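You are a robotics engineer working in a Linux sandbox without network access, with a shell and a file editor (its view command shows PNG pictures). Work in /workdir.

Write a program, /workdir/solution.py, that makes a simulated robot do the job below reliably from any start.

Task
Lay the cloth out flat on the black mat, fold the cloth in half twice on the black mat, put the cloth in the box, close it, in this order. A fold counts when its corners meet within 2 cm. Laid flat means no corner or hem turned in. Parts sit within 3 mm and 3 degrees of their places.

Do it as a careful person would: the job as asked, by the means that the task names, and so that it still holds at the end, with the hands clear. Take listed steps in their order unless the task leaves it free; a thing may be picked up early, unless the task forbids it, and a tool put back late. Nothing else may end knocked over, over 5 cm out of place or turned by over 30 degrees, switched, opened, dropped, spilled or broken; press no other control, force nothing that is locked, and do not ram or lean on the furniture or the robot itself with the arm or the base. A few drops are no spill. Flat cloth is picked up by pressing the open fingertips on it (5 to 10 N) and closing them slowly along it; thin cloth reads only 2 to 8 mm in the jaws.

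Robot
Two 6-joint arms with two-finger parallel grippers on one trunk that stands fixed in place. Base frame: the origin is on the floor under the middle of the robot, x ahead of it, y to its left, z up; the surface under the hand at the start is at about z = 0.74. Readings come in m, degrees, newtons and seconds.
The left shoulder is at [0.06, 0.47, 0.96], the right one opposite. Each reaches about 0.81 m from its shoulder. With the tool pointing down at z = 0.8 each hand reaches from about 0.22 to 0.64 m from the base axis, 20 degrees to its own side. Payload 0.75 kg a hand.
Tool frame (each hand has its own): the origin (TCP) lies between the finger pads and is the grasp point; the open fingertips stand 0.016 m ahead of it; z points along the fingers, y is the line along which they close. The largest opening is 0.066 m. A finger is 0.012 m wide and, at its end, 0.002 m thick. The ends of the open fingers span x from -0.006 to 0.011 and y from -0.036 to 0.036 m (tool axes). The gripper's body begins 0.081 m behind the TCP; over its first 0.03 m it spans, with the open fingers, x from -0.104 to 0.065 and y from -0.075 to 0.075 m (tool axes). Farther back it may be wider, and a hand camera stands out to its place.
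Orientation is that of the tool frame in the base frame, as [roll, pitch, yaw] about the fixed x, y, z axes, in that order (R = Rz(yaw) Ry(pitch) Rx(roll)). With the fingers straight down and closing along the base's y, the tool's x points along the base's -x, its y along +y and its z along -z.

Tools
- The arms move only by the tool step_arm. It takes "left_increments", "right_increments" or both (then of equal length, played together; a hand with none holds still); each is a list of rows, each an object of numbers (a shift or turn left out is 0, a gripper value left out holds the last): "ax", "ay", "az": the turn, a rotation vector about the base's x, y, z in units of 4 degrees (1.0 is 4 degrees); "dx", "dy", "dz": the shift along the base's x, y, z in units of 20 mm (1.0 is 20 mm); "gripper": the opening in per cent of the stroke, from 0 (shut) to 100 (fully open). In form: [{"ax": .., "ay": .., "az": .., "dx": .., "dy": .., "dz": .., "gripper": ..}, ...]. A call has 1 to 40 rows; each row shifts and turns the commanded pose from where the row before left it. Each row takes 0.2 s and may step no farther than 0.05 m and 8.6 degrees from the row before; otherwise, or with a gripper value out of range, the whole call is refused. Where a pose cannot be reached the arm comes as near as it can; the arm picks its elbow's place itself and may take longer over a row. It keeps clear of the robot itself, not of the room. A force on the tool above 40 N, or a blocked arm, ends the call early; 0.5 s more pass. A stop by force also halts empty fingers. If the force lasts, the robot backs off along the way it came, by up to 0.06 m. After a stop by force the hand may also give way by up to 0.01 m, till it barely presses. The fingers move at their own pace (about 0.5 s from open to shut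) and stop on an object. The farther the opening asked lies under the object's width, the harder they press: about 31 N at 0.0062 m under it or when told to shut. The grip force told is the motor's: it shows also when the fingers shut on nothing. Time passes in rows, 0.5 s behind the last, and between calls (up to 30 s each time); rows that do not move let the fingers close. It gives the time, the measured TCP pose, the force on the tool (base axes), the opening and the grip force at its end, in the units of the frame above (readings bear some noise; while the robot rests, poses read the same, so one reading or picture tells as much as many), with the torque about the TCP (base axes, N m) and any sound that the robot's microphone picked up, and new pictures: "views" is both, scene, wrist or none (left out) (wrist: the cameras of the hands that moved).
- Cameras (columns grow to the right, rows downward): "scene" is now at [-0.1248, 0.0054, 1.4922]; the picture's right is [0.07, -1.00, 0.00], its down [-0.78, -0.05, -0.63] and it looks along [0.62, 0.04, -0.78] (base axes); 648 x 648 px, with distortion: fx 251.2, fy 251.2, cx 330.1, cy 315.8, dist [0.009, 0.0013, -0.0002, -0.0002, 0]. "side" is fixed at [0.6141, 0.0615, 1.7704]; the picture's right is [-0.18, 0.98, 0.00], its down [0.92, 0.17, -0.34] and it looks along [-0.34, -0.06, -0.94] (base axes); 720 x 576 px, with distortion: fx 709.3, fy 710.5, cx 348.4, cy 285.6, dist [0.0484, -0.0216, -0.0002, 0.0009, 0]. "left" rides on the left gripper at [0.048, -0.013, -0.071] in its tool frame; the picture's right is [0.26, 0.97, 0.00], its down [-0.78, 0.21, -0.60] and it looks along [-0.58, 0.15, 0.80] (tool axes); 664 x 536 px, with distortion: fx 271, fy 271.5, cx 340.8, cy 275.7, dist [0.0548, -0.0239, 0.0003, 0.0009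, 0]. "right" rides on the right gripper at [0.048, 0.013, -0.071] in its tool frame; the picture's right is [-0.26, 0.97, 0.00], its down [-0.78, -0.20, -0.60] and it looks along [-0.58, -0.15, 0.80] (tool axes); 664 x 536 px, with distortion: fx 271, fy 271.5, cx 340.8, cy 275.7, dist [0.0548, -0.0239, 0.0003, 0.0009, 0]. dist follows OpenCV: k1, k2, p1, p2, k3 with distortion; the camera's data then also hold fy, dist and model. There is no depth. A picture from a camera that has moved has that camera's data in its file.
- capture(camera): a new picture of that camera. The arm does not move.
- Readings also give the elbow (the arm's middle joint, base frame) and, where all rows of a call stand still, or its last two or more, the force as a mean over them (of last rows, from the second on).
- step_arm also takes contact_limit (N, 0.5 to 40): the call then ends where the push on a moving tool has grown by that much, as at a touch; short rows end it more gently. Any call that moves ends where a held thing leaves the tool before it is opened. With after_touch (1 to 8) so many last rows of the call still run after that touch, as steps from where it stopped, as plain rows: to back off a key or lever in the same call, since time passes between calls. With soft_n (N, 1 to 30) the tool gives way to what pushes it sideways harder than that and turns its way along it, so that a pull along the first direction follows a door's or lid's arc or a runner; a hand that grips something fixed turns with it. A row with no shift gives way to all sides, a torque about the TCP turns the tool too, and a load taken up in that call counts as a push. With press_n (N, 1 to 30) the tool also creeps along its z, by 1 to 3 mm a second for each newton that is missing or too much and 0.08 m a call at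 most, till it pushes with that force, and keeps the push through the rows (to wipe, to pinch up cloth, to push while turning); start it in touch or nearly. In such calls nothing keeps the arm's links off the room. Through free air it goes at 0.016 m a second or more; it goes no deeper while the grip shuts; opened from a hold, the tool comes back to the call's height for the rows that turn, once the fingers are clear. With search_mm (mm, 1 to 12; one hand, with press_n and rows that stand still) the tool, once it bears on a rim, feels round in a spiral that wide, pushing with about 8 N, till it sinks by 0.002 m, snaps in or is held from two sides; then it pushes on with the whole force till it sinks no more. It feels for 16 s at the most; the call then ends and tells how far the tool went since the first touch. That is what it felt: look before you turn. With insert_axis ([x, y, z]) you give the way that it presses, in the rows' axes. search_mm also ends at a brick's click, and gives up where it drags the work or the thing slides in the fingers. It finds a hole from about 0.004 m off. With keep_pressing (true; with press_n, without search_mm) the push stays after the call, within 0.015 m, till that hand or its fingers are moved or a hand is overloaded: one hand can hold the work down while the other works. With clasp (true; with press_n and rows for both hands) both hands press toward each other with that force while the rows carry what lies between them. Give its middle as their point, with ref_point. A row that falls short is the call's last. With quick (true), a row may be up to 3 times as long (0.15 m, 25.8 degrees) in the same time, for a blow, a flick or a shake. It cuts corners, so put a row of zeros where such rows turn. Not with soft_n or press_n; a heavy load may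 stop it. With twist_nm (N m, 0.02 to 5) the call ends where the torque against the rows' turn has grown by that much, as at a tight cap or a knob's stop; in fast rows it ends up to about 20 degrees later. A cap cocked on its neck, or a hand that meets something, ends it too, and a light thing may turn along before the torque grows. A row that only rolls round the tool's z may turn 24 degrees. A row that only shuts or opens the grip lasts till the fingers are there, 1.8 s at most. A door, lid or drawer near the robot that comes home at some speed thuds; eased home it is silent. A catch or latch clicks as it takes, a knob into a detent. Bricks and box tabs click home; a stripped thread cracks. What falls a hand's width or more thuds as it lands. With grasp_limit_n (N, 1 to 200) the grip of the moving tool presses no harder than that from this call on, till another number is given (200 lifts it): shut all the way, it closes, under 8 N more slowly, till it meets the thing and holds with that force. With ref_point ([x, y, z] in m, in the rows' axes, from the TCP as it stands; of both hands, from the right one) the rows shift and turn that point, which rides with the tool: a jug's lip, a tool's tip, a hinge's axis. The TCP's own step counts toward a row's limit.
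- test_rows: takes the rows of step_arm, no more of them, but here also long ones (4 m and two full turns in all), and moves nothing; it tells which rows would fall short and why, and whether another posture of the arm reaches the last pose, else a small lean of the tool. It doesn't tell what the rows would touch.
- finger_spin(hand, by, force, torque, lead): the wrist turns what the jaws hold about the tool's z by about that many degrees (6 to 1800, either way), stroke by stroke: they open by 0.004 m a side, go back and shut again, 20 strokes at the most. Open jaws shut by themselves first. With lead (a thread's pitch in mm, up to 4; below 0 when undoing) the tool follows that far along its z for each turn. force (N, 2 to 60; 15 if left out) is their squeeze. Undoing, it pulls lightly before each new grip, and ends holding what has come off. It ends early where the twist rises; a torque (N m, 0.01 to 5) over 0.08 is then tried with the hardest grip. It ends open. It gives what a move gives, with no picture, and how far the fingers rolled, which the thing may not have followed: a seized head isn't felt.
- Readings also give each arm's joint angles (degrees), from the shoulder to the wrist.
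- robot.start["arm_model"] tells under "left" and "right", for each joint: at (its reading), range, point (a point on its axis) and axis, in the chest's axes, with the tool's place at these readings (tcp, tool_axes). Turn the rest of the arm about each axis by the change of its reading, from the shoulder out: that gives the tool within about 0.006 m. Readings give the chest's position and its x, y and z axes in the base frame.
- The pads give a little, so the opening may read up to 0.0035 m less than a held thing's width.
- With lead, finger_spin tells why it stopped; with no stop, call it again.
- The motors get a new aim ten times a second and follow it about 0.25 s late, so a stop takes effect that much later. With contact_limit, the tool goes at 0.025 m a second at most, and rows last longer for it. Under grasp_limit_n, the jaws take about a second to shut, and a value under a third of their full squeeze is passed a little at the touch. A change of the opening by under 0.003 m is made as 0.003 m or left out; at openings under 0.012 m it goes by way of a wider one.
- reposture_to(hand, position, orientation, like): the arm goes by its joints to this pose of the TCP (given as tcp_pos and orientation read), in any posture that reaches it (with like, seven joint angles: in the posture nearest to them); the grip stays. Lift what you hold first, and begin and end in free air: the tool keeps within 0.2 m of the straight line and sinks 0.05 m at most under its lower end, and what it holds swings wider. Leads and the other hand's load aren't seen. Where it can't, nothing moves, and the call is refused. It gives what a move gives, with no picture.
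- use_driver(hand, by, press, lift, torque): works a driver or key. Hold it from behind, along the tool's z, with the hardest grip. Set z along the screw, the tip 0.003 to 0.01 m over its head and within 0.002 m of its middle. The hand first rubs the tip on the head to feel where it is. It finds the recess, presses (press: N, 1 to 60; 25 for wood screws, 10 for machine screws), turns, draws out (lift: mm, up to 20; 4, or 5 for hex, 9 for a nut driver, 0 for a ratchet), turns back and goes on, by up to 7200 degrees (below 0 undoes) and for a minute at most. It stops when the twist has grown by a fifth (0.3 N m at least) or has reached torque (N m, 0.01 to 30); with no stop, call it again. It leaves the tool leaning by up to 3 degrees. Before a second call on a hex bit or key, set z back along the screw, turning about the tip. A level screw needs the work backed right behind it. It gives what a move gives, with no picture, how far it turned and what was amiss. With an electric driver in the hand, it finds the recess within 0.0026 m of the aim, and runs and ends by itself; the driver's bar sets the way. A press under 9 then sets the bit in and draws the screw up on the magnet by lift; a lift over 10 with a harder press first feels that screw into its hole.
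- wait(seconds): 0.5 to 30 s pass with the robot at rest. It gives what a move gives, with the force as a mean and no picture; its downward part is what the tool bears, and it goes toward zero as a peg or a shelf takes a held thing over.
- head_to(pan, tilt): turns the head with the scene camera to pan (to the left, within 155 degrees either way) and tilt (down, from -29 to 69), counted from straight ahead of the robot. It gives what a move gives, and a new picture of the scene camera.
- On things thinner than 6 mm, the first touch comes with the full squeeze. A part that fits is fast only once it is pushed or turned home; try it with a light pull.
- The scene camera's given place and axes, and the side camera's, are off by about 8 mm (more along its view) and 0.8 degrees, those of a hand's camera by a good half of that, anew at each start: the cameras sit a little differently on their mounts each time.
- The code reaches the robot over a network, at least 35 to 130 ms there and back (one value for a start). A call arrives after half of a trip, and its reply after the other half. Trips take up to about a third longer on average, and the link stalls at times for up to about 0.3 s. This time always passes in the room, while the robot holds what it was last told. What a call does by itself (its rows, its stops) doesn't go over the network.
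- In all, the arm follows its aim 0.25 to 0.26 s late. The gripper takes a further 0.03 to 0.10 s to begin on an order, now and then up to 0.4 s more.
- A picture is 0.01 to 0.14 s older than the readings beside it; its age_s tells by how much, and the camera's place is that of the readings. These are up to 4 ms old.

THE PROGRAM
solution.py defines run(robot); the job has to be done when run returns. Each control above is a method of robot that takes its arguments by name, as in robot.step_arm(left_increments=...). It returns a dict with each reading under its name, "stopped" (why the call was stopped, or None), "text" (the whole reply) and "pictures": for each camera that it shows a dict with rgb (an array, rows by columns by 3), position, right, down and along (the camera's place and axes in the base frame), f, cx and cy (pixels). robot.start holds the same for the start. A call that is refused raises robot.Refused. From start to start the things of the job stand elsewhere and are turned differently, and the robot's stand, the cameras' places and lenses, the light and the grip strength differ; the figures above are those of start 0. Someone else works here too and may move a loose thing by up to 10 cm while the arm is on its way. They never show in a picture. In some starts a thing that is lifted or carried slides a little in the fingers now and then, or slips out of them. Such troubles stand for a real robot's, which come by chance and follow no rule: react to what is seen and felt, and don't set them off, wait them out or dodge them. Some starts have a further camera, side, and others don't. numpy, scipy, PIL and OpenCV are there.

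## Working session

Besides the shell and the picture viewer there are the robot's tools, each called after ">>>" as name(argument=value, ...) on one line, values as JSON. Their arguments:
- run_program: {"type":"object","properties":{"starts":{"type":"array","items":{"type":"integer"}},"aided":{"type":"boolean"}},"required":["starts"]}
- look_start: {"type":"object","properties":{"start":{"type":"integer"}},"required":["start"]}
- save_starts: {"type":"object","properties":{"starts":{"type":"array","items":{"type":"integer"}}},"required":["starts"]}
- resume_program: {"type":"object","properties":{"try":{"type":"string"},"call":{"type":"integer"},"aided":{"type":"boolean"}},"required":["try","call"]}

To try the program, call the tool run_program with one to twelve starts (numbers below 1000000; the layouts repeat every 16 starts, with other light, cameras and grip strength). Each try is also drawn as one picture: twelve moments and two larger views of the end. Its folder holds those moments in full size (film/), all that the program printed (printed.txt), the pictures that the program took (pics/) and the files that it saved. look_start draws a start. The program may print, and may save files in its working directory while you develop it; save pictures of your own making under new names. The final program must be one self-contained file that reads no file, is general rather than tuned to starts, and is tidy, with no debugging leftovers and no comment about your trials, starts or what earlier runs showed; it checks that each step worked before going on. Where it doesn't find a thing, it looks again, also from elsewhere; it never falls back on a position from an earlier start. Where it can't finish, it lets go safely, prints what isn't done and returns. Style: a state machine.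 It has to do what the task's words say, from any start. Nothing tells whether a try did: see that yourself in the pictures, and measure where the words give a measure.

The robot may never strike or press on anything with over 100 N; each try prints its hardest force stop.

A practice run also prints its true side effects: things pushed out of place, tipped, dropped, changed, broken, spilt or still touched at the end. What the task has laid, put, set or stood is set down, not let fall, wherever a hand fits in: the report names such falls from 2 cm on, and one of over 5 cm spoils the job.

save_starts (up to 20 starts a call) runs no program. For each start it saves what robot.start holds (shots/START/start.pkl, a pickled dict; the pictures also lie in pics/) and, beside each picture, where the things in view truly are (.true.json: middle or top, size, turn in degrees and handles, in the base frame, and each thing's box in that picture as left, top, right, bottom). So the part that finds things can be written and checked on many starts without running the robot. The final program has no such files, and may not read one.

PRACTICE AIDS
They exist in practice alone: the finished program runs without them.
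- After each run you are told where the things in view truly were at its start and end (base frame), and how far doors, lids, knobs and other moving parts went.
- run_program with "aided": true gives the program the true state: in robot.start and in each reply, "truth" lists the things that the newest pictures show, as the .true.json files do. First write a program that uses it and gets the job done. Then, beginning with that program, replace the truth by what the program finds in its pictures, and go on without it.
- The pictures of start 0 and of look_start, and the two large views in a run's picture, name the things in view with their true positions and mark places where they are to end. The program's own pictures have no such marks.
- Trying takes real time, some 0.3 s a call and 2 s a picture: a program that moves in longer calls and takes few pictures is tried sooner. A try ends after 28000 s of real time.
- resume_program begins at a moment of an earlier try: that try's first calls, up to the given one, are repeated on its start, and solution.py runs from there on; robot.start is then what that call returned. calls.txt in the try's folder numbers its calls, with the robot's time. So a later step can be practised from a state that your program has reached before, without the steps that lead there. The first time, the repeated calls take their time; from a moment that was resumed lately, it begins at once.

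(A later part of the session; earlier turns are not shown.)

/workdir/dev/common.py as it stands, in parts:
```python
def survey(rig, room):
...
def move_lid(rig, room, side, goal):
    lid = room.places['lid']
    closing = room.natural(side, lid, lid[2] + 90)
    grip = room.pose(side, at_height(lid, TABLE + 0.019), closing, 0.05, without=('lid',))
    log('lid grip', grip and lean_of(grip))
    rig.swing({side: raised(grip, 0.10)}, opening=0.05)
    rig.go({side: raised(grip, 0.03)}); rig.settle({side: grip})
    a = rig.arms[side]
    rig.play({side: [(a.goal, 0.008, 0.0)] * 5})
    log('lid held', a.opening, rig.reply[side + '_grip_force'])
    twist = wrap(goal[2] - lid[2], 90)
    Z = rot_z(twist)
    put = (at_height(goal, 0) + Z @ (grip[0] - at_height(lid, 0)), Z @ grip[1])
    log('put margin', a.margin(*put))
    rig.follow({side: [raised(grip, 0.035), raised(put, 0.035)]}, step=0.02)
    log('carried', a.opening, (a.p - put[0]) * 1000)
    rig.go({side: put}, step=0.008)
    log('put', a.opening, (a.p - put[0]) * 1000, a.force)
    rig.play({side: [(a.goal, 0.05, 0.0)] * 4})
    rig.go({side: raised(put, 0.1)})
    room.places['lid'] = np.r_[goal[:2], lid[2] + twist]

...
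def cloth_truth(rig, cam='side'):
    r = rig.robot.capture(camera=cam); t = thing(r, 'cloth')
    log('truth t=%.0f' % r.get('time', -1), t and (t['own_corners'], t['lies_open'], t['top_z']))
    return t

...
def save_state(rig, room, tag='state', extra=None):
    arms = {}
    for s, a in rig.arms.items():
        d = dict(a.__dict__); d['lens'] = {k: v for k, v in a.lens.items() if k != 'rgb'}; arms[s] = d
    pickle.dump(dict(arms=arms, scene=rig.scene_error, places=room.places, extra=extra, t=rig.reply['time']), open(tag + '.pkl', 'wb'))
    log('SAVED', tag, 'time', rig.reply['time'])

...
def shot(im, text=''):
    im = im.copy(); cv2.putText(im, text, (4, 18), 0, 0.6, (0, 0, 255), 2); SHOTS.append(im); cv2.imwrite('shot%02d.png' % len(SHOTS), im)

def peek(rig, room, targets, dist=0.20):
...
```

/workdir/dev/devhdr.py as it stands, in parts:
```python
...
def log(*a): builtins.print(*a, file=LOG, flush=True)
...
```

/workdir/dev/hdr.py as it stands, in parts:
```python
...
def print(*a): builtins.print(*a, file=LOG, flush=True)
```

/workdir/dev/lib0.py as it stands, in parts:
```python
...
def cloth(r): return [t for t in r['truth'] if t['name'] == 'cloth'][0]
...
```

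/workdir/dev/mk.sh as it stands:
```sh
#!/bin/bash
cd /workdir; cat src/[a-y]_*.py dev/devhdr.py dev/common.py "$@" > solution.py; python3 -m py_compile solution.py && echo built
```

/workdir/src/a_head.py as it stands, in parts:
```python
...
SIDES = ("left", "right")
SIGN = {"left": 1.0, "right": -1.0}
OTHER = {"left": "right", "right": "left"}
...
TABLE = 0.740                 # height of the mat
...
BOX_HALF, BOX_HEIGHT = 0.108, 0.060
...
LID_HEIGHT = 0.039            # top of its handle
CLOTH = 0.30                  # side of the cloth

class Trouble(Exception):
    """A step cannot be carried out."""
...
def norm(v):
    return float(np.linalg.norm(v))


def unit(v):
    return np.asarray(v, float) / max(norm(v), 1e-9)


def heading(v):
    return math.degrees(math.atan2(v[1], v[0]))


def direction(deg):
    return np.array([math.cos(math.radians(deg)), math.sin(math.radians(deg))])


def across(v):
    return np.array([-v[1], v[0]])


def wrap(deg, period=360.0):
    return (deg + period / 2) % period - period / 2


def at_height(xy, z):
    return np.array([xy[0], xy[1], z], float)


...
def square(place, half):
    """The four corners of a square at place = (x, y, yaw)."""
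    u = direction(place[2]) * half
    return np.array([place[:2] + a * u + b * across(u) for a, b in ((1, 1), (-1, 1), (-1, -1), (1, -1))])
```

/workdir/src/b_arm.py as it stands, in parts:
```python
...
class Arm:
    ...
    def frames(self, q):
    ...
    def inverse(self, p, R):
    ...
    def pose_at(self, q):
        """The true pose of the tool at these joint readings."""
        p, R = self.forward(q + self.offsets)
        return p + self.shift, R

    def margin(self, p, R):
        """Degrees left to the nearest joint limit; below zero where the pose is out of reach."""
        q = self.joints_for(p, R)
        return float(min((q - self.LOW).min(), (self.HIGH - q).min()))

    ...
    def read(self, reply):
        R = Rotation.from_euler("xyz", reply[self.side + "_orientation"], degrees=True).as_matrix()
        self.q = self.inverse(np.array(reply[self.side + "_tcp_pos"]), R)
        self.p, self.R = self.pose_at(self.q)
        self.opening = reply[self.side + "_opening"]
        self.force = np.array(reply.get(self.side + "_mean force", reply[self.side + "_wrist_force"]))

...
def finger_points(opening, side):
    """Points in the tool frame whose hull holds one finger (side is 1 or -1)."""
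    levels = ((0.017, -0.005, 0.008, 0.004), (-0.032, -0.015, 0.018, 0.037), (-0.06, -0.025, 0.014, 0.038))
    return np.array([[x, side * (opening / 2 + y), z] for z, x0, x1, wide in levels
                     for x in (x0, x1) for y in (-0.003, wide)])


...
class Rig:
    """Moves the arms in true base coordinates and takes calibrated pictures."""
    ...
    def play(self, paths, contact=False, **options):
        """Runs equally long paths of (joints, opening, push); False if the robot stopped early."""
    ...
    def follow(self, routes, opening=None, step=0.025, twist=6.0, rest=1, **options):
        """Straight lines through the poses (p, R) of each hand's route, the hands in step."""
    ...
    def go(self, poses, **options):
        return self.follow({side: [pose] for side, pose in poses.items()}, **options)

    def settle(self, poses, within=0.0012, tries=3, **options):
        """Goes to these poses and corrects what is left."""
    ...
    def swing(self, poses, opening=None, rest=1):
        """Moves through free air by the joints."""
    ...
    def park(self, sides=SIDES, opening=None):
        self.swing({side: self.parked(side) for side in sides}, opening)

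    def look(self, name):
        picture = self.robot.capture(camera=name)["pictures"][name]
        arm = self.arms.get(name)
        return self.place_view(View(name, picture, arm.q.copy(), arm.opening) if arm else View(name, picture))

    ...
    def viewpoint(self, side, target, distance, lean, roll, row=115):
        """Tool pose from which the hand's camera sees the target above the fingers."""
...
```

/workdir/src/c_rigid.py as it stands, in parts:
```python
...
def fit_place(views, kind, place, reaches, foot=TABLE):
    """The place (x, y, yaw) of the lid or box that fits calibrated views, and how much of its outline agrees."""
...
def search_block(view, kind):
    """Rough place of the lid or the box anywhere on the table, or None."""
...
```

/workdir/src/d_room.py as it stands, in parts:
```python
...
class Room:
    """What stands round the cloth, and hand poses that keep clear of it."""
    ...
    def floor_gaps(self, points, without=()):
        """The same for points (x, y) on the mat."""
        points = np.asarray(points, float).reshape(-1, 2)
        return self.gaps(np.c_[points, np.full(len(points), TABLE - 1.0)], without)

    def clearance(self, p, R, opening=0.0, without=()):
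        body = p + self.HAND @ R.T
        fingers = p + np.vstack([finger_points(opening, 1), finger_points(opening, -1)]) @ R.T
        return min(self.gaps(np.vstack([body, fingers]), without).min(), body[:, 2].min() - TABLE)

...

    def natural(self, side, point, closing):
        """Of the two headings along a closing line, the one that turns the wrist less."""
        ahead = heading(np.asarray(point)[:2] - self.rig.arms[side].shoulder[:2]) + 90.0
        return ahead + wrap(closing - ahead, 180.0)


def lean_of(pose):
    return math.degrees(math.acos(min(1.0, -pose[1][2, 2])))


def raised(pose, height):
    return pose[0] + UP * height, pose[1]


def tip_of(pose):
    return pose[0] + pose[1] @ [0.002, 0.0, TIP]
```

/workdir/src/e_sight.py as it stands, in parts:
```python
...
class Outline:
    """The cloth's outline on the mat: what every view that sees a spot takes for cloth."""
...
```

View /workdir/view/m.png

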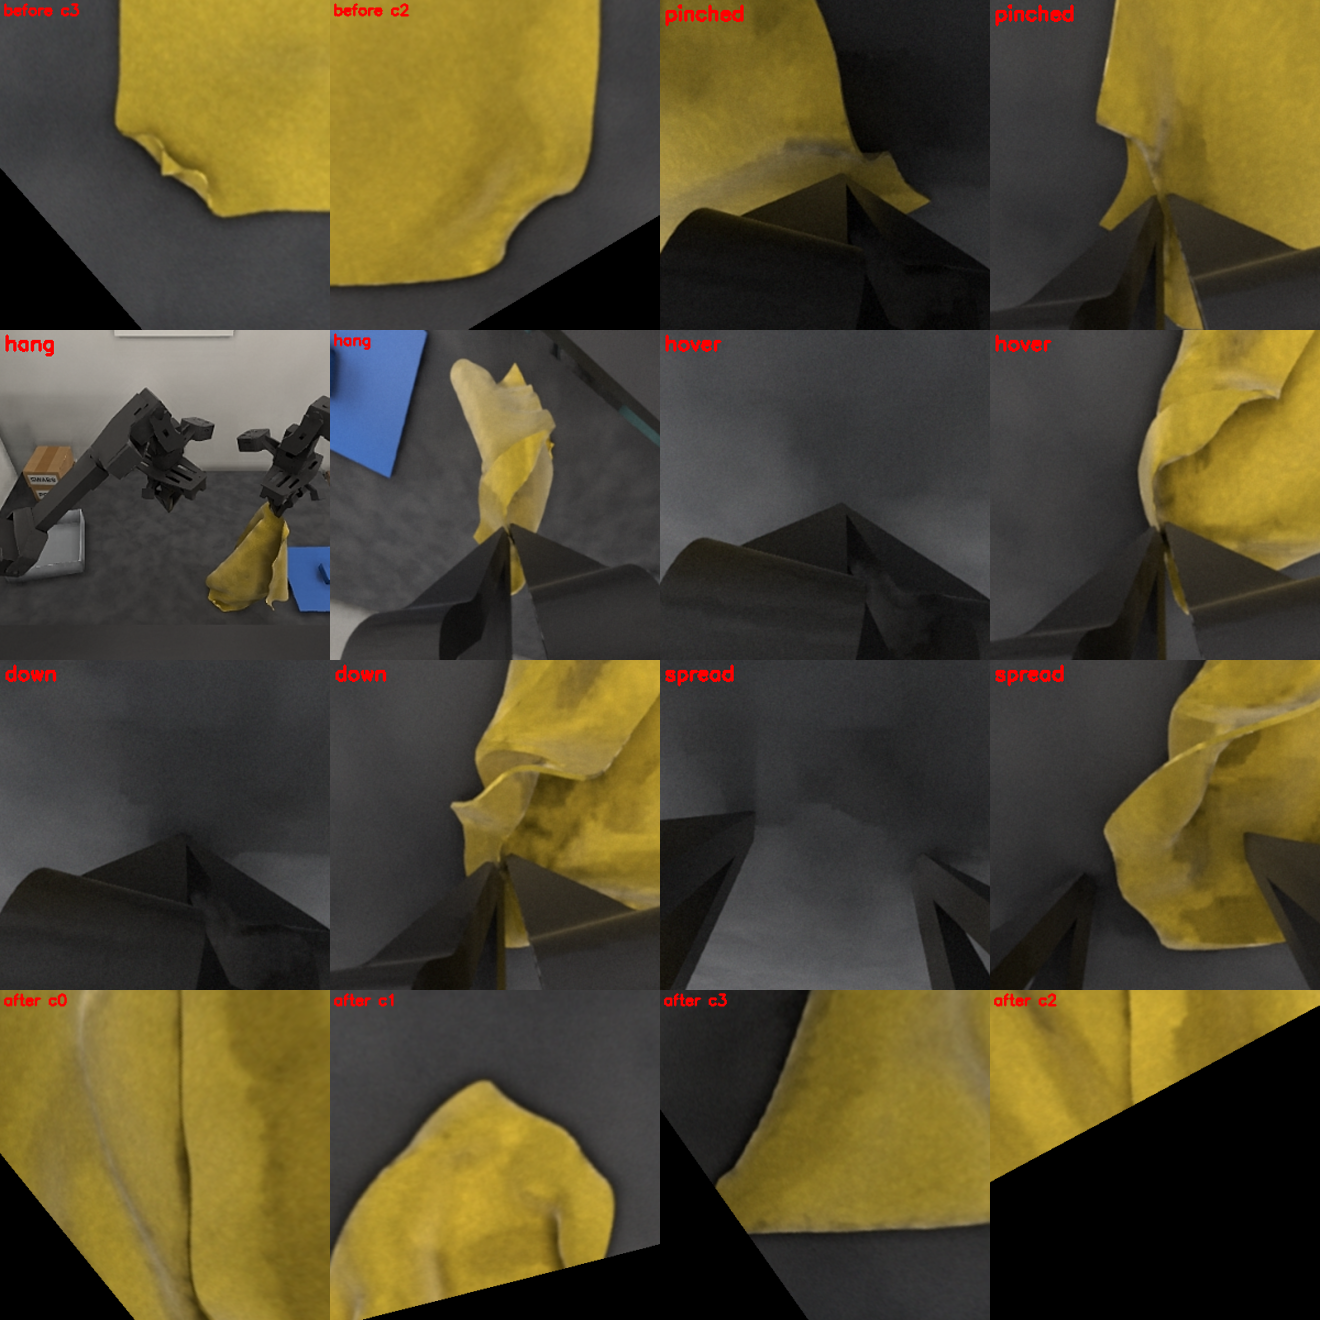

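```bash
cd /workdir && python3 - <<'E'
s=open('src/a_head.py').read()
s=s.replace("CLOTH = 0.30  ","CLOTH = 0.305 ")
open('src/a_head.py','w').write(s)

s=open('src/d_room.py').read()
s=s.replace('''    def natural(self''','''    def apart(self, poses):
        """Distance between the two hands and forearms at these poses."""
        gaps, forearms = [], []
        for side, (p, R) in poses.items():
            other_p, other_R = poses[OTHER[side]]
            joints = self.rig.arms[side].frames(self.rig.arms[side].inverse(p, R))[3]
            forearms.append(np.linspace(joints[2], joints[3], 8))
            points = np.vstack([p + np.vstack([self.HAND, finger_points(0.04, 1), finger_points(0.04, -1)]) @ R.T, forearms[-1]])
            local = (points - other_p) @ other_R
            for middle, half in (((-0.02, 0, -0.105), (0.085, 0.075, 0.03)), ((0, 0, -0.03), (0.02, 0.05, 0.046)),
                                 ((0, 0, -0.17), (0.045, 0.045, 0.05))):
                gaps.append(np.linalg.norm(np.maximum(np.abs(local - middle) - half, 0), axis=1).min())
        return min(min(gaps), np.linalg.norm(forearms[0][:, None] - forearms[1], axis=2).min() - 0.08)

    def grip(self, side, middle, line, opening, beside=None, leeway=45, without=()):
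        """(cost, pose, closing) for a pinch at `middle` along the heading `line`, or None."""
        best = None
        for off in sorted(range(-leeway, leeway + 1, 15), key=abs):
            for flip in (0.0, 180.0):
                closing = self.natural(side, middle, line + off)
                closing -= math.copysign(flip, closing - self.natural(side, middle, None))
                if best and 0.4 * abs(off) + flip / 18 >= best[0]:
                    continue
                pose = self.pose(side, at_height(middle, TABLE), closing, opening, without=without)
                if pose is None or (beside and self.apart({side: pose, OTHER[side]: beside}) < 0.02):
                    continue
                cost = lean_of(pose) + 0.4 * abs(off) + flip / 18
                if best is None or cost < best[0]:
                    best = (cost, pose, closing)
        return best

    def natural(self''')
s=s.replace("        return ahead + wrap(closing - ahead, 180.0)","        return ahead if closing is None else ahead + wrap(closing - ahead, 180.0)")
open('src/d_room.py','w').write(s)

s=open('src/e_sight.py').read()
s+='''        self.middle = self.points.mean(0) if self.area else None
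        self.rim = self.trace_rim() if self.area else None

    def trace_rim(self):
        """The outline as points one cell apart, counter-clockwise."""
        rim = max(cv2.findContours(self.mask.astype(np.uint8), cv2.RETR_EXTERNAL, cv2.CHAIN_APPROX_NONE)[0], key=len)
        rim = ndimage.gaussian_filter1d(self.ORIGIN + rim[:, 0, ::-1] * self.CELL, 1.0, axis=0, mode="wrap")
        closed = np.vstack([rim, rim[:1]])
        way = np.r_[0, np.cumsum(np.linalg.norm(np.diff(closed, axis=0), axis=1))]
        steps = np.arange(0, max(way[-1], self.CELL), self.CELL)
        rim = np.c_[np.interp(steps, way, closed[:, 0]), np.interp(steps, way, closed[:, 1])]
        return rim if (rim[:, 0] * np.roll(rim[:, 1], -1) - rim[:, 1] * np.roll(rim[:, 0], -1)).sum() > 0 else rim[::-1]

    def angles(self, span):
        """The inner angle at each rim point between the points `span` before and behind it."""
        k = round(span / self.CELL)
        ahead, back = np.roll(self.rim, -k, axis=0) - self.rim, np.roll(self.rim, k, axis=0) - self.rim
        start = np.degrees(np.arctan2(ahead[:, 1], ahead[:, 0]))
        angle = (np.degrees(np.arctan2(back[:, 1], back[:, 0])) - start) % 360
        return angle, start + angle / 2

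    def tips(self):
        """Places where the outline sticks out, each with how little it looks like a free corner."""
        (fine, _), (middle, inward), (wide, _) = self.angles(0.010), self.angles(0.026), self.angles(0.046)
        sharp = 0.6 * fine + 0.4 * middle
        found = []
        for i in np.flatnonzero((sharp == ndimage.minimum_filter1d(sharp, 25, mode="wrap")) & (middle < 150)):
            bow = 0.0
            for way in (1, -1):
                side = self.rim[(i + way * np.arange(2, 24)) % len(self.rim)]
                bow += np.abs((side - side[0]) @ across(unit(side[-1] - side[0]))).max()
            doubt = abs(middle[i] - 88) / 25 + abs(wide[i] - 85) / 30 + max(0.0, fine[i] - 105) / 15 + bow / 0.008
            found.append(Tip(i, self.rim[i], -direction(inward[i]), doubt))
        return sorted(found, key=lambda tip: tip.doubt)


class Tip:
    def __init__(self, index, point, outward, doubt):
        self.index, self.point, self.outward, self.doubt = index, point, outward, doubt
'''
open('src/e_sight.py','w').write(s)
E
cat > src/f_hands.py <<'E'

# ---------------------------------------------------------------- handling cloth

class Hands:
    """Pinches, carries, stretches and lays cloth."""
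    PRESS = 7.0               # newtons on the mat during a pinch
    HELD = 0.0009             # least opening with cloth in the jaws

    def __init__(self, rig, room):
        self.rig, self.room, self.arms = rig, room, rig.arms
        self.closing = {}

    def tip(self, side):
        return tip_of((self.arms[side].p, self.arms[side].R))

    def holds(self, side):
        return self.HELD < self.arms[side].opening < 0.02

    def span(self):
        return norm(self.tip("left") - self.tip("right"))

    def touch_down(self, poses, force=PRESS):
        """Sets the fingertips on what lies under them and presses."""
        self.rig.settle({side: raised(pose, 0.014) for side, pose in poses.items()}, within=0.002, tries=2)
        self.rig.go({side: raised(pose, 0.001) for side, pose in poses.items()}, step=0.005, contact=True)
        for _ in range(5):
            heights = {side: self.arms[side].p[2] for side in poses}
            for side in poses:
                self.arms[side].goal = self.arms[side].q.copy()
            self.rig.play({side: [(self.arms[side].goal, None, force)] * 2 for side in poses}, contact=True)
            if max(heights[side] - self.arms[side].p[2] for side in poses) < 0.0012:
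                break

    def shut(self, sides, force=PRESS):
        """Closes the jaws slowly; the robot stops whenever the cloth shifts in them, so it goes on."""
        for _ in range(8):
            count = max(1, math.ceil(max(self.arms[side].opening for side in sides) / 0.006))
            left = np.r_[np.linspace(1, 0, count + 1)[1:], 0, 0]
            if self.rig.play({side: [(self.arms[side].goal, self.arms[side].opening * t, force) for t in left]
                              for side in sides}, contact=True):
                break

    def pinch(self, grips, opening):
        """Pinches at grips = {side: (cost, pose, closing)} and lifts a little; True if every hand holds."""
        poses = {side: grip[1] for side, grip in grips.items()}
        self.closing.update({side: grip[2] for side, grip in grips.items()})
        self.rig.swing({side: raised(pose, 0.11) for side, pose in poses.items()}, opening, rest=0)
        self.touch_down(poses)
        self.shut(list(poses))
        self.keep_going({side: [raised(pose, 0.03)] for side, pose in poses.items()}, step=0.01)
        return all(self.holds(side) for side in poses)

    def keep_going(self, routes, **options):
        """Follows the routes, and takes them up again where a stop was only cloth shifting."""
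        for _ in range(4):
            if self.rig.follow(routes, **options) or "left the tool" not in self.rig.stopped:
                break
            side = next(iter(routes))
            ends = np.array([pose[0] for pose in routes[side]])
            k = int(np.linalg.norm(ends - self.arms[side].p, axis=1).argmin())
            if k + 1 < len(ends) and (self.arms[side].p - ends[k]) @ (ends[k + 1] - ends[k]) > 0:
                k += 1
            routes = {side: route[k:] for side, route in routes.items()}

    def carrying(self, side, point, without=()):
        """The pose in which this hand holds its cloth at a point, or None."""
        closing = self.closing[side]
        ahead = self.room.natural(side, point, None)
        for back in (0, 20, 40, 60, 90):
            pose = self.room.pose(side, np.asarray(point, float), closing - math.copysign(back, closing - ahead),
                                  level=False, without=without)
            if pose:
                return pose
        return None

    def carry(self, routes, step=0.022, without=(), **options):
        """Takes the fingertips along routes = {side: points}."""
        poses = {side: [self.carrying(side, point, without) for point in points] for side, points in routes.items()}
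        if any(pose is None for route in poses.values() for pose in route):
            raise Trouble("the cloth's way is out of reach")
        self.keep_going(poses, step=step, **options)

    def stretch(self, limit):
        """Moves the hands apart until the cloth holds them back; returns their distance."""
        poses = {side: self.arms[side].pose_at(self.arms[side].goal) for side in SIDES}
        along = unit(poses["left"][0] - poses["right"][0])
        lags, pulled = [], 0.0
        while self.span() < limit and pulled < 0.3 and all(map(self.holds, SIDES)):
            pulled += 0.016
            self.rig.go({side: (p + along * SIGN[side] * pulled / 2, R) for side, (p, R) in poses.items()}, contact=True)
            lags.append(pulled - self.span())
            log('    stretch', round(self.span(), 4), round((lags[-1] - lags[0]) * 1000, 1), [self.arms[s].opening for s in SIDES], self.arms['left'].force @ along, self.arms['right'].force @ along, self.rig.stopped or '')
            if self.rig.stopped or lags[-1] - min(lags) > 0.008:
                break
        return self.span()

    def let_go(self, sides, opening=0.04):
        self.rig.play({side: [(self.arms[side].goal, opening * t, 0.0) for t in (0.3, 0.6, 1, 1)] for side in sides})
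        self.keep_going({side: [raised(self.arms[side].pose_at(self.arms[side].goal), 0.10)] for side in sides},
                        opening=opening, rest=0)
E
cat > dev/e13.py <<'E'
import os
class Dev:
    def __init__(s, rig, room):
        s.rig, s.room, s.hands = rig, room, Hands(rig, room); s.n = 0; s.rng = np.random.default_rng(1)

    def view_pose(s, side, target, dist, roll=0, beside=None, least=0):
        for l in range(least, 70, 4):
            pose = s.rig.viewpoint(side, at_height(target, TABLE), dist, l, roll)
            if s.rig.arms[side].margin(*pose) > 2 and s.room.clearance(*pose) > 0.02 and pose[0][1] * SIGN[side] > (beside if beside is not None else -9): return pose
        return None

    def observe(s):
        rig = s.rig
        rig.park(opening=0.0); sc = rig.look('scene'); views = [sc]
        o = Outline([sc], 0.01); lo, hi = o.points.min(0), o.points.max(0); c = (lo + hi) / 2
        d = max(0.04, (hi[0] - lo[0]) / 2 - 0.06)
        for dx in (-d, d):
            poses = {}
            for side in SIDES:
                t = c + [dx, 0.03 * SIGN[side]]
                roll = heading(t - rig.arms[side].shoulder[:2]) * 0.8
                poses[side] = s.view_pose(side, t, 0.42, roll, beside=c[1] * SIGN[side] + 0.11)
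            poses = {k: p for k, p in poses.items() if p}
            rig.swing(poses, rest=1)
            views += [rig.look(side) for side in poses]
        s.truth = t = cloth_truth(rig)
        o = Outline(views); s.n += 1
        pickle.dump(dict(views=[{k: v for k, v in w.__dict__.items() if k not in ('relative', 'yellow')} for w in views], truth=t, places=s.room.places), open('obs%02d.pkl' % s.n, 'wb'))
        oc = np.array(t['own_corners'])[:, :2] if t else np.zeros((4, 2))
        s.label = lambda p: (int(np.linalg.norm(oc - p, axis=1).argmin()), int(1000 * np.linalg.norm(oc - p, axis=1).min()))
        tips = o.tips()
        log('OBS', s.n, 'area', round(o.area / CLOTH ** 2, 2), [(s.label(k.point), round(k.doubt, 1)) for k in tips[:7]])
        return o, tips

    def lane(s, span):
        box = square(s.room.places['box'], BOX_HALF)[:, 1].min()
        return min(0.0, box - 0.075 - span / 2)

    def choose(s, o, tips):
        best = None
        for a in tips[:7]:
            for b in tips[:7]:
                d = norm(a.point - b.point)
                if a is b or d < 0.08: continue
                cost = a.doubt + b.doubt + max(0, d - 0.32) * 60 + max(0, 0.2 - d) * 8 + s.rng.normal(0, 0.25)
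                if (a.point - b.point)[1] < -0.3 * d: continue
                if best and cost > best[0]: continue
                g = {side: s.room.grip(side, k.point - k.outward * 0.02, heading(k.outward), 0.05) for side, k in (('left', a), ('right', b))}
                if not any(g.values()): continue
                cost += sum(x[0] / 40 if x else 2.0 for x in g.values())
                if best is None or cost < best[0]: best = (cost, {'left': a, 'right': b}, g)
        return best[1], best[2]

    def drag(s, side, to):
        h = s.hands
        h.carry({side: [at_height(h.tip(side), 0.79), at_height(to, 0.79), at_height(to, 0.752)]}); h.let_go([side])

    def cycle(s, o, tips):
        rig, room, h = s.rig, s.room, s.hands
        T, G = s.choose(o, tips)
        log('PAIR', {k: (s.label(t.point), round(t.doubt, 1), G[k] and round(G[k][0])) for k, t in T.items()}, round(norm(T['left'].point - T['right'].point), 3))
        yc = s.lane(0.3)
        if not all(G.values()):
            side = 'left' if G['left'] else 'right'; rig.park([OTHER[side]])
            if h.pinch({side: G[side]}, 0.05):
                s.drag(side, np.array([0.30, yc + 0.15 * SIGN[side]]))
            else: h.let_go([side])
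            log('REPOSITION'); return
        if room.apart({k: g[1] for k, g in G.items()}) > 0.025:
            ok = h.pinch(G, 0.05)
        else:
            first = min(SIDES, key=lambda k: -G[k][0]); second = OTHER[first]; rig.park([second])
            ok = h.pinch({first: G[first]}, 0.05)
            if ok:
                best = None
                for r in (0.16, 0.19, 0.22, 0.25):
                    for a in range(0, 360, 15):
                        e = T[second].point + direction(a) * r
                        c = norm(e - T[first].point) + 0.3 * r
                        if (best and c > best[0]) or not 0.27 < e[0] < 0.66 or room.floor_gaps(e)[0] < 0.04: continue
                        pose = room.pose(first, at_height(e, 0.79), h.closing[first], level=False, least=30)
                        if pose and room.apart({first: pose, second: G[second][1]}) > 0.04: best = (c, pose)
                ok = best is not None
                if ok:
                    h.keep_going({first: [best[1]]})
                    v = s.view_pose(second, T[second].point, 0.24)
                    if room.apart({first: best[1], second: v}) < 0.02: v = raised(G[second][1], 0.14)
                    rig.swing({second: v}); ob = Outline([rig.look(second)], 0.004)
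                    near = [k for k in (ob.tips() if ob.area else []) if norm(k.point - T[second].point) < 0.05]
                    k = min(near, key=lambda k: k.doubt + 60 * norm(k.point - T[second].point)) if near else T[second]
                    log('  second moved', (k.point - T[second].point) * 1000, len(near))
                    g = room.grip(second, k.point - k.outward * 0.02, heading(k.outward), 0.05, beside=best[1])
                    ok = g is not None and h.pinch({second: g}, 0.05)
        log('PINCH', ok, {k: (rig.arms[k].opening, round(lean_of((rig.arms[k].p, rig.arms[k].R)))) for k in SIDES})
        if not ok:
            h.let_go(SIDES); return
        a, b = h.tip('left'), h.tip('right'); d = norm(a - b); rot = wrap(90 - heading(a - b))
        h.carry({k: [at_height(h.tip(k), 0.88)] for k in SIDES}, rest=0)
        for k in SIDES: h.closing[k] += rot
        d = max(0.19, d - 0.03)
        h.carry({k: [[0.36, yc + d / 2 * SIGN[k], 1.08]] for k in SIDES})
        span = h.stretch(0.40); cloth_truth(rig)
        shot(rig.look('scene').rgb[120:440, 150:510, ::-1], 'hang %d %.3f' % (s.n, span))
        log('SPAN', round(span, 3), [h.holds(k) for k in SIDES])
        span = min(span - 0.004, 0.38); yc = s.lane(span)
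        far = next(x for x in np.arange(0.60, 0.4, -0.01) if all(h.carrying(k, [x, yc + span / 2 * SIGN[k], 0.752]) for k in SIDES))
        h.carry({k: [[x, yc + span / 2 * SIGN[k], z] for x, z in ((0.25, 1.07), (0.29, 0.98), (0.43, 0.83), (far - 0.04, 0.775), (far, 0.752))] for k in SIDES})
        h.let_go(SIDES)

def run(robot):
    rig = Rig(robot); room = Room(rig)
    survey(rig, room)
    for _ in range(3):
        try: move_lid(rig, room, 'right', np.array([0.36, -0.47, 0.0]))
        except TypeError: break
        rig.park(); sc = rig.look('scene'); p = fit_place([sc], 'lid', search_block(sc, 'lid'), (8, 4))[0]
        if norm(p[:2] - [0.36, -0.47]) < 0.02: break
        p[2] = room.places['lid'][2]; V = peek(rig, room, {'right': p}, 0.32)['right']; p = fit_place([V], 'lid', p + [0, 0, wrap(fit_place([sc], 'lid', search_block(sc, 'lid'), (8, 4))[0][2] - p[2], 90)], (10, 4))[0]; room.places['lid'] = p
    D = Dev(rig, room)
    for it in range(6):
        o, tips = D.observe(); save_state(rig, room, 's%d' % it)
        if D.truth['lies_open'] > 0.92: break
        try: D.cycle(o, tips)
        except Trouble as e: log('TROUBLE', e); D.hands.let_go(SIDES)
    print('cycles', it, D.truth['lies_open'])
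E
python3 - <<'E'
s=open('/workdir/dev/common.py').read()
s=s.replace("grip = room.pose(side, at_height(lid, TABLE + 0.019), closing, 0.05, without=('lid',))","grip = room.pose(side, at_height(lid, TABLE + 0.019), closing, 0.05, without=('lid',), level=False)")
open('/workdir/dev/common.py','w').write(s)
E
dev/mk.sh dev/e13.py
```

```text
built
```

>>> run_program(starts=[0,1,2,3,4,5,6,7,9,10,11,13], aided=true)

```text
start 0: the program ran to its end; ended at 406 s after 231 calls; force stops 0; side effects: none; picture: runs/015_start0/film.png
truly, at the start (base frame, m): cloth middle [0.454, 0.008, 0.764], its own corners [[0.368, 0.081, 0.741], [0.45, -0.004, 0.741], [0.454, -0.095, 0.751], [0.493, 0.087, 0.741]], 21% lying open; box top [0.416, 0.294, 0.744], turned -4.0 degrees; cloth box middle [0.416, 0.294, 0.77], turned -4.0 degrees; box lid middle [0.383, -0.254, 0.759], turned 94.0 degrees
truly, at the end (base frame, m): cloth middle [0.517, 0.018, 0.745], its own corners [[0.424, 0.153, 0.774], [0.591, 0.119, 0.759], [0.596, -0.134, 0.788], [0.354, -0.1, 0.741]], 70% lying open; black mat top [0.483, 0.03, 0.74], turned -90.0 degrees; box top [0.416, 0.294, 0.744], turned -4.0 degrees; cloth box middle [0.416, 0.294, 0.77], turned -4.0 degrees; box lid middle [0.361, -0.469, 0.759], turned 90.0 degrees; swabs carton middle [0.723, 0.483, 0.845], turned -92.0 degrees; polish carton middle [0.723, 0.477, 0.775], turned -90.0 degrees
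cycles 5 0.68

start 1: the program ran to its end; ended at 451 s after 239 calls; force stops 0; side effects: none; picture: runs/015_start1/film.png
truly, at the start (base frame, m): cloth middle [0.428, 0.006, 0.763], its own corners [[0.342, 0.072, 0.741], [0.4, -0.017, 0.741], [0.429, -0.097, 0.741], [0.507, 0.082, 0.741]], 20% lying open; black mat top [0.483, 0.03, 0.74], turned -90.0 degrees; box top [0.466, 0.338, 0.744], turned 126.0 degrees; cloth box middle [0.466, 0.338, 0.77], turned 126.0 degrees; box lid middle [0.364, -0.271, 0.759], turned 175.0 degrees
truly, at the end (base frame, m): cloth middle [0.557, 0.053, 0.746], its own corners [[0.662, -0.119, 0.741], [0.597, 0.13, 0.761], [0.358, 0.151, 0.744], [0.635, 0.125, 0.751]], 42% lying open; black mat top [0.483, 0.03, 0.74], turned -90.0 degrees; box top [0.466, 0.338, 0.744], turned 126.0 degrees; cloth box middle [0.466, 0.338, 0.77], turned 126.0 degrees; box lid middle [0.367, -0.468, 0.759], turned -180.0 degrees; swabs carton middle [0.723, 0.483, 0.845], turned -92.0 degrees; polish carton middle [0.723, 0.477, 0.775], turned -90.0 degrees
cycles 5 0.45

start 2: the program ran to its end; ended at 399 s after 218 calls; force stops 0; side effects: none; picture: runs/015_start2/film.png
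truly, at the start (base frame, m): cloth middle [0.479, -0.072, 0.762], its own corners [[0.406, 0.023, 0.741], [0.457, -0.075, 0.741], [0.454, -0.16, 0.751], [0.57, -0.007, 0.741]], 27% lying open; black mat top [0.483, -0.02, 0.74], turned -90.0 degrees; box top [0.41, 0.277, 0.744], turned -42.0 degrees; cloth box middle [0.41, 0.277, 0.77], turned -42.0 degrees; box lid middle [0.352, -0.35, 0.759], turned -7.0 degrees
truly, at the end (base frame, m): cloth middle [0.495, -0.075, 0.743], its own corners [[0.61, 0.075, 0.753], [0.593, -0.214, 0.756], [0.365, -0.242, 0.756], [0.33, 0.066, 0.741]], 86% lying open; black mat top [0.483, -0.02, 0.74], turned -90.0 degrees; box top [0.41, 0.277, 0.744], turned -42.0 degrees; cloth box middle [0.41, 0.277, 0.77], turned -42.0 degrees; box lid middle [0.358, -0.467, 0.759], turned 0.0 degrees; swabs carton middle [0.723, 0.433, 0.845], turned -92.0 degrees; polish carton middle [0.723, 0.427, 0.775], turned -90.0 degrees
cycles 5 0.78

start 3: the program ran to its end; ended at 394 s after 239 calls; force stops 0; side effects: none; picture: runs/015_start3/film.png
truly, at the start (base frame, m): cloth middle [0.488, -0.063, 0.765], its own corners [[0.409, 0.015, 0.741], [0.475, -0.07, 0.741], [0.469, -0.171, 0.741], [0.588, 0.008, 0.741]], 22% lying open; black mat top [0.533, -0.02, 0.74], turned -90.0 degrees; box top [0.421, 0.308, 0.744], turned -88.0 degrees; cloth box middle [0.421, 0.308, 0.77], turned -88.0 degrees; box lid middle [0.482, -0.359, 0.759], turned -97.0 degrees
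truly, at the end (base frame, m): cloth middle [0.501, -0.011, 0.743], its own corners [[0.352, 0.147, 0.745], [0.36, -0.166, 0.746], [0.593, -0.159, 0.746], [0.591, 0.124, 0.756]], 83% lying open; black mat top [0.533, -0.02, 0.74], turned -90.0 degrees; box top [0.421, 0.308, 0.744], turned -88.0 degrees; cloth box middle [0.421, 0.308, 0.77], turned -88.0 degrees; box lid middle [0.353, -0.472, 0.759], turned -91.0 degrees; swabs carton middle [0.773, 0.433, 0.845], turned -92.0 degrees; polish carton middle [0.773, 0.427, 0.775], turned -90.0 degrees
cycles 5 0.82

start 4: the program ran to its end; ended at 462 s after 248 calls; force stops 0; side effects: none; picture: runs/015_start4/film.png
truly, at the start (base frame, m): cloth middle [0.455, -0.025, 0.768], its own corners [[0.396, 0.062, 0.741], [0.44, -0.027, 0.741], [0.417, -0.122, 0.741], [0.533, 0.056, 0.75]], 18% lying open; black mat top [0.483, 0.03, 0.74], turned -90.0 degrees; box top [0.463, 0.39, 0.744], turned -78.0 degrees; cloth box middle [0.463, 0.39, 0.77], turned -78.0 degrees; box lid middle [0.455, -0.331, 0.759], turned 24.0 degrees
truly, at the end (base frame, m): cloth middle [0.516, 0.023, 0.747], its own corners [[0.354, -0.11, 0.741], [0.591, -0.106, 0.743], [0.572, 0.142, 0.741], [0.414, 0.105, 0.751]], 62% lying open; black mat top [0.483, 0.03, 0.74], turned -90.0 degrees; box top [0.463, 0.39, 0.744], turned -78.0 degrees; cloth box middle [0.463, 0.39, 0.77], turned -78.0 degrees; box lid middle [0.357, -0.472, 0.759], turned -1.0 degrees; swabs carton middle [0.723, 0.483, 0.845], turned -92.0 degrees; polish carton middle [0.723, 0.477, 0.775], turned -90.0 degrees
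cycles 5 0.35

start 5: the program ran to its end; ended at 307 s after 200 calls; force stops 0; side effects: none; picture: runs/015_start5/film.png
truly, at the start (base frame, m): cloth middle [0.526, 0.017, 0.761], its own corners [[0.444, 0.099, 0.741], [0.504, -0.003, 0.741], [0.536, -0.06, 0.77], [0.565, 0.101, 0.741]], 25% lying open; black mat top [0.533, 0.03, 0.74], turned -90.0 degrees; box top [0.509, 0.263, 0.744], turned 47.0 degrees; cloth box middle [0.509, 0.263, 0.77], turned 47.0 degrees; box lid middle [0.595, -0.219, 0.759], turned -91.0 degrees; head body middle [0.447, -1.04, 0.776], turned -90.0 degrees
truly, at the end (base frame, m): cloth middle [0.442, -0.154, 0.751], its own corners [[0.582, -0.025, 0.76], [0.443, -0.162, 0.742], [0.263, -0.264, 0.751], [0.47, -0.143, 0.741]], 25% lying open; black mat top [0.533, 0.03, 0.74], turned -90.0 degrees; box top [0.509, 0.263, 0.744], turned 47.0 degrees; cloth box middle [0.509, 0.263, 0.77], turned 47.0 degrees; box lid middle [0.357, -0.468, 0.759], turned -90.0 degrees
cycles 5 0.35

start 6: the program ran to its end; ended at 400 s after 233 calls; force stops 0; side effects: none; picture: runs/015_start6/film.png
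truly, at the start (base frame, m): cloth middle [0.406, -0.037, 0.765], its own corners [[0.328, 0.036, 0.741], [0.4, -0.056, 0.741], [0.419, -0.141, 0.741], [0.401, 0.059, 0.749]], 19% lying open; black mat top [0.533, -0.02, 0.74], turned -90.0 degrees; box top [0.395, 0.281, 0.744], turned 45.0 degrees; cloth box middle [0.395, 0.281, 0.77], turned 45.0 degrees; box lid middle [0.475, -0.324, 0.759], turned -81.0 degrees
truly, at the end (base frame, m): cloth middle [0.501, -0.089, 0.744], its own corners [[0.562, -0.199, 0.75], [0.369, -0.186, 0.742], [0.333, 0.042, 0.741], [0.588, 0.058, 0.745]], 71% lying open; black mat top [0.533, -0.02, 0.74], turned -90.0 degrees; box top [0.395, 0.281, 0.744], turned 45.0 degrees; cloth box middle [0.395, 0.281, 0.77], turned 45.0 degrees; box lid middle [0.357, -0.47, 0.759], turned -91.0 degrees; swabs carton middle [0.773, 0.433, 0.845], turned -92.0 degrees; polish carton middle [0.773, 0.427, 0.775], turned -90.0 degrees
cycles 5 0.71

start 7: the program ran to its end; ended at 365 s after 210 calls; force stops 0; side effects: none; picture: runs/015_start7/film.png
truly, at the start (base frame, m): cloth middle [0.44, -0.002, 0.765], its own corners [[0.339, 0.046, 0.741], [0.424, -0.017, 0.741], [0.452, -0.08, 0.758], [0.436, 0.087, 0.741]], 22% lying open; black mat top [0.483, -0.02, 0.74], turned -90.0 degrees; box top [0.452, 0.231, 0.744], turned 157.0 degrees; cloth box middle [0.452, 0.231, 0.77], turned 157.0 degrees; box lid middle [0.443, -0.403, 0.759], turned -180.0 degrees
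truly, at the end (base frame, m): cloth middle [0.48, -0.128, 0.742], its own corners [[0.314, 0.019, 0.741], [0.609, 0.017, 0.756], [0.64, -0.267, 0.763], [0.34, -0.283, 0.741]], 97% lying open; black mat top [0.483, -0.02, 0.74], turned -90.0 degrees; box top [0.452, 0.231, 0.744], turned 157.0 degrees; cloth box middle [0.452, 0.231, 0.77], turned 157.0 degrees; box lid middle [0.358, -0.471, 0.759], turned -180.0 degrees
cycles 5 0.97

start 9: the program ran to its end; ended at 370 s after 220 calls; force stops 0; side effects: none; picture: runs/015_start9/film.png
truly, at the start (base frame, m): cloth middle [0.506, -0.022, 0.766], its own corners [[0.406, 0.018, 0.741], [0.491, -0.04, 0.741], [0.524, -0.122, 0.742], [0.525, 0.037, 0.741]], 20% lying open; black mat top [0.583, -0.02, 0.74], turned -90.0 degrees; box top [0.535, 0.232, 0.744], turned -21.0 degrees; cloth box middle [0.535, 0.232, 0.77], turned -21.0 degrees; box lid middle [0.549, -0.302, 0.759], turned 18.0 degrees
truly, at the end (base frame, m): cloth middle [0.48, -0.108, 0.745], its own corners [[0.318, 0.033, 0.742], [0.39, -0.215, 0.741], [0.607, -0.175, 0.759], [0.562, 0.041, 0.745]], 73% lying open; black mat top [0.583, -0.02, 0.74], turned -90.0 degrees; box top [0.535, 0.232, 0.744], turned -21.0 degrees; cloth box middle [0.535, 0.232, 0.77], turned -21.0 degrees; box lid middle [0.36, -0.467, 0.759], turned 1.0 degrees
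cycles 5 0.69

start 10: the program ran to its end; ended at 390 s after 221 calls; force stops 0; side effects: none; picture: runs/015_start10/film.png
truly, at the start (base frame, m): cloth middle [0.473, 0.01, 0.764], its own corners [[0.381, 0.072, 0.741], [0.45, 0.002, 0.741], [0.474, -0.088, 0.741], [0.546, 0.041, 0.741]], 19% lying open; black mat top [0.583, 0.03, 0.74], turned -90.0 degrees; box top [0.569, 0.252, 0.744], turned 179.0 degrees; cloth box middle [0.569, 0.252, 0.77], turned 179.0 degrees; box lid middle [0.537, -0.27, 0.759], turned 130.0 degrees
truly, at the end (base frame, m): cloth middle [0.472, -0.042, 0.742], its own corners [[0.639, 0.086, 0.75], [0.332, 0.106, 0.75], [0.315, -0.103, 0.753], [0.611, -0.133, 0.763]], 83% lying open; black mat top [0.583, 0.03, 0.74], turned -90.0 degrees; box top [0.569, 0.252, 0.744], turned 179.0 degrees; cloth box middle [0.569, 0.252, 0.77], turned 179.0 degrees; box lid middle [0.353, -0.475, 0.759], turned 90.0 degrees
cycles 5 0.44

start 11: the program ran to its end; ended at 416 s after 242 calls; force stops 0; side effects: none; picture: runs/015_start11/film.png
truly, at the start (base frame, m): cloth middle [0.476, -0.015, 0.764], its own corners [[0.372, 0.032, 0.741], [0.456, -0.036, 0.741], [0.482, -0.082, 0.741], [0.505, 0.093, 0.741]], 23% lying open; black mat top [0.483, -0.02, 0.74], turned -90.0 degrees; box top [0.379, 0.293, 0.744], turned 126.0 degrees; cloth box middle [0.379, 0.293, 0.77], turned 126.0 degrees; box lid middle [0.376, -0.417, 0.759], turned 22.0 degrees
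truly, at the end (base frame, m): cloth middle [0.481, -0.067, 0.741], its own corners [[0.569, -0.23, 0.744], [0.6, 0.069, 0.743], [0.346, 0.101, 0.741], [0.316, -0.202, 0.741]], 90% lying open; black mat top [0.483, -0.02, 0.74], turned -90.0 degrees; box top [0.379, 0.293, 0.744], turned 126.0 degrees; cloth box middle [0.379, 0.293, 0.77], turned 126.0 degrees; box lid middle [0.351, -0.468, 0.759], turned 0.0 degrees; swabs carton middle [0.723, 0.433, 0.845], turned -92.0 degrees; polish carton middle [0.723, 0.427, 0.775], turned -90.0 degrees
cycles 5 0.83

start 13: the program ran to its end; ended at 420 s after 245 calls; force stops 0; side effects: none; picture: runs/015_start13/film.png
truly, at the start (base frame, m): cloth middle [0.499, -0.037, 0.764], its own corners [[0.409, 0.034, 0.741], [0.478, -0.05, 0.741], [0.505, -0.149, 0.741], [0.538, 0.042, 0.741]], 21% lying open; black mat top [0.533, -0.02, 0.74], turned -90.0 degrees; box top [0.517, 0.269, 0.744], turned -167.0 degrees; cloth box middle [0.517, 0.269, 0.77], turned -167.0 degrees; box lid middle [0.633, -0.274, 0.759], turned 101.0 degrees
truly, at the end (base frame, m): cloth middle [0.433, -0.109, 0.744], its own corners [[0.554, 0.033, 0.744], [0.509, -0.239, 0.742], [0.267, -0.246, 0.753], [0.314, 0.043, 0.741]], 80% lying open; black mat top [0.533, -0.02, 0.74], turned -90.0 degrees; box top [0.517, 0.269, 0.744], turned -167.0 degrees; cloth box middle [0.517, 0.269, 0.77], turned -167.0 degrees; box lid middle [0.356, -0.469, 0.759], turned 90.0 degrees
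cycles 5 0.87
```

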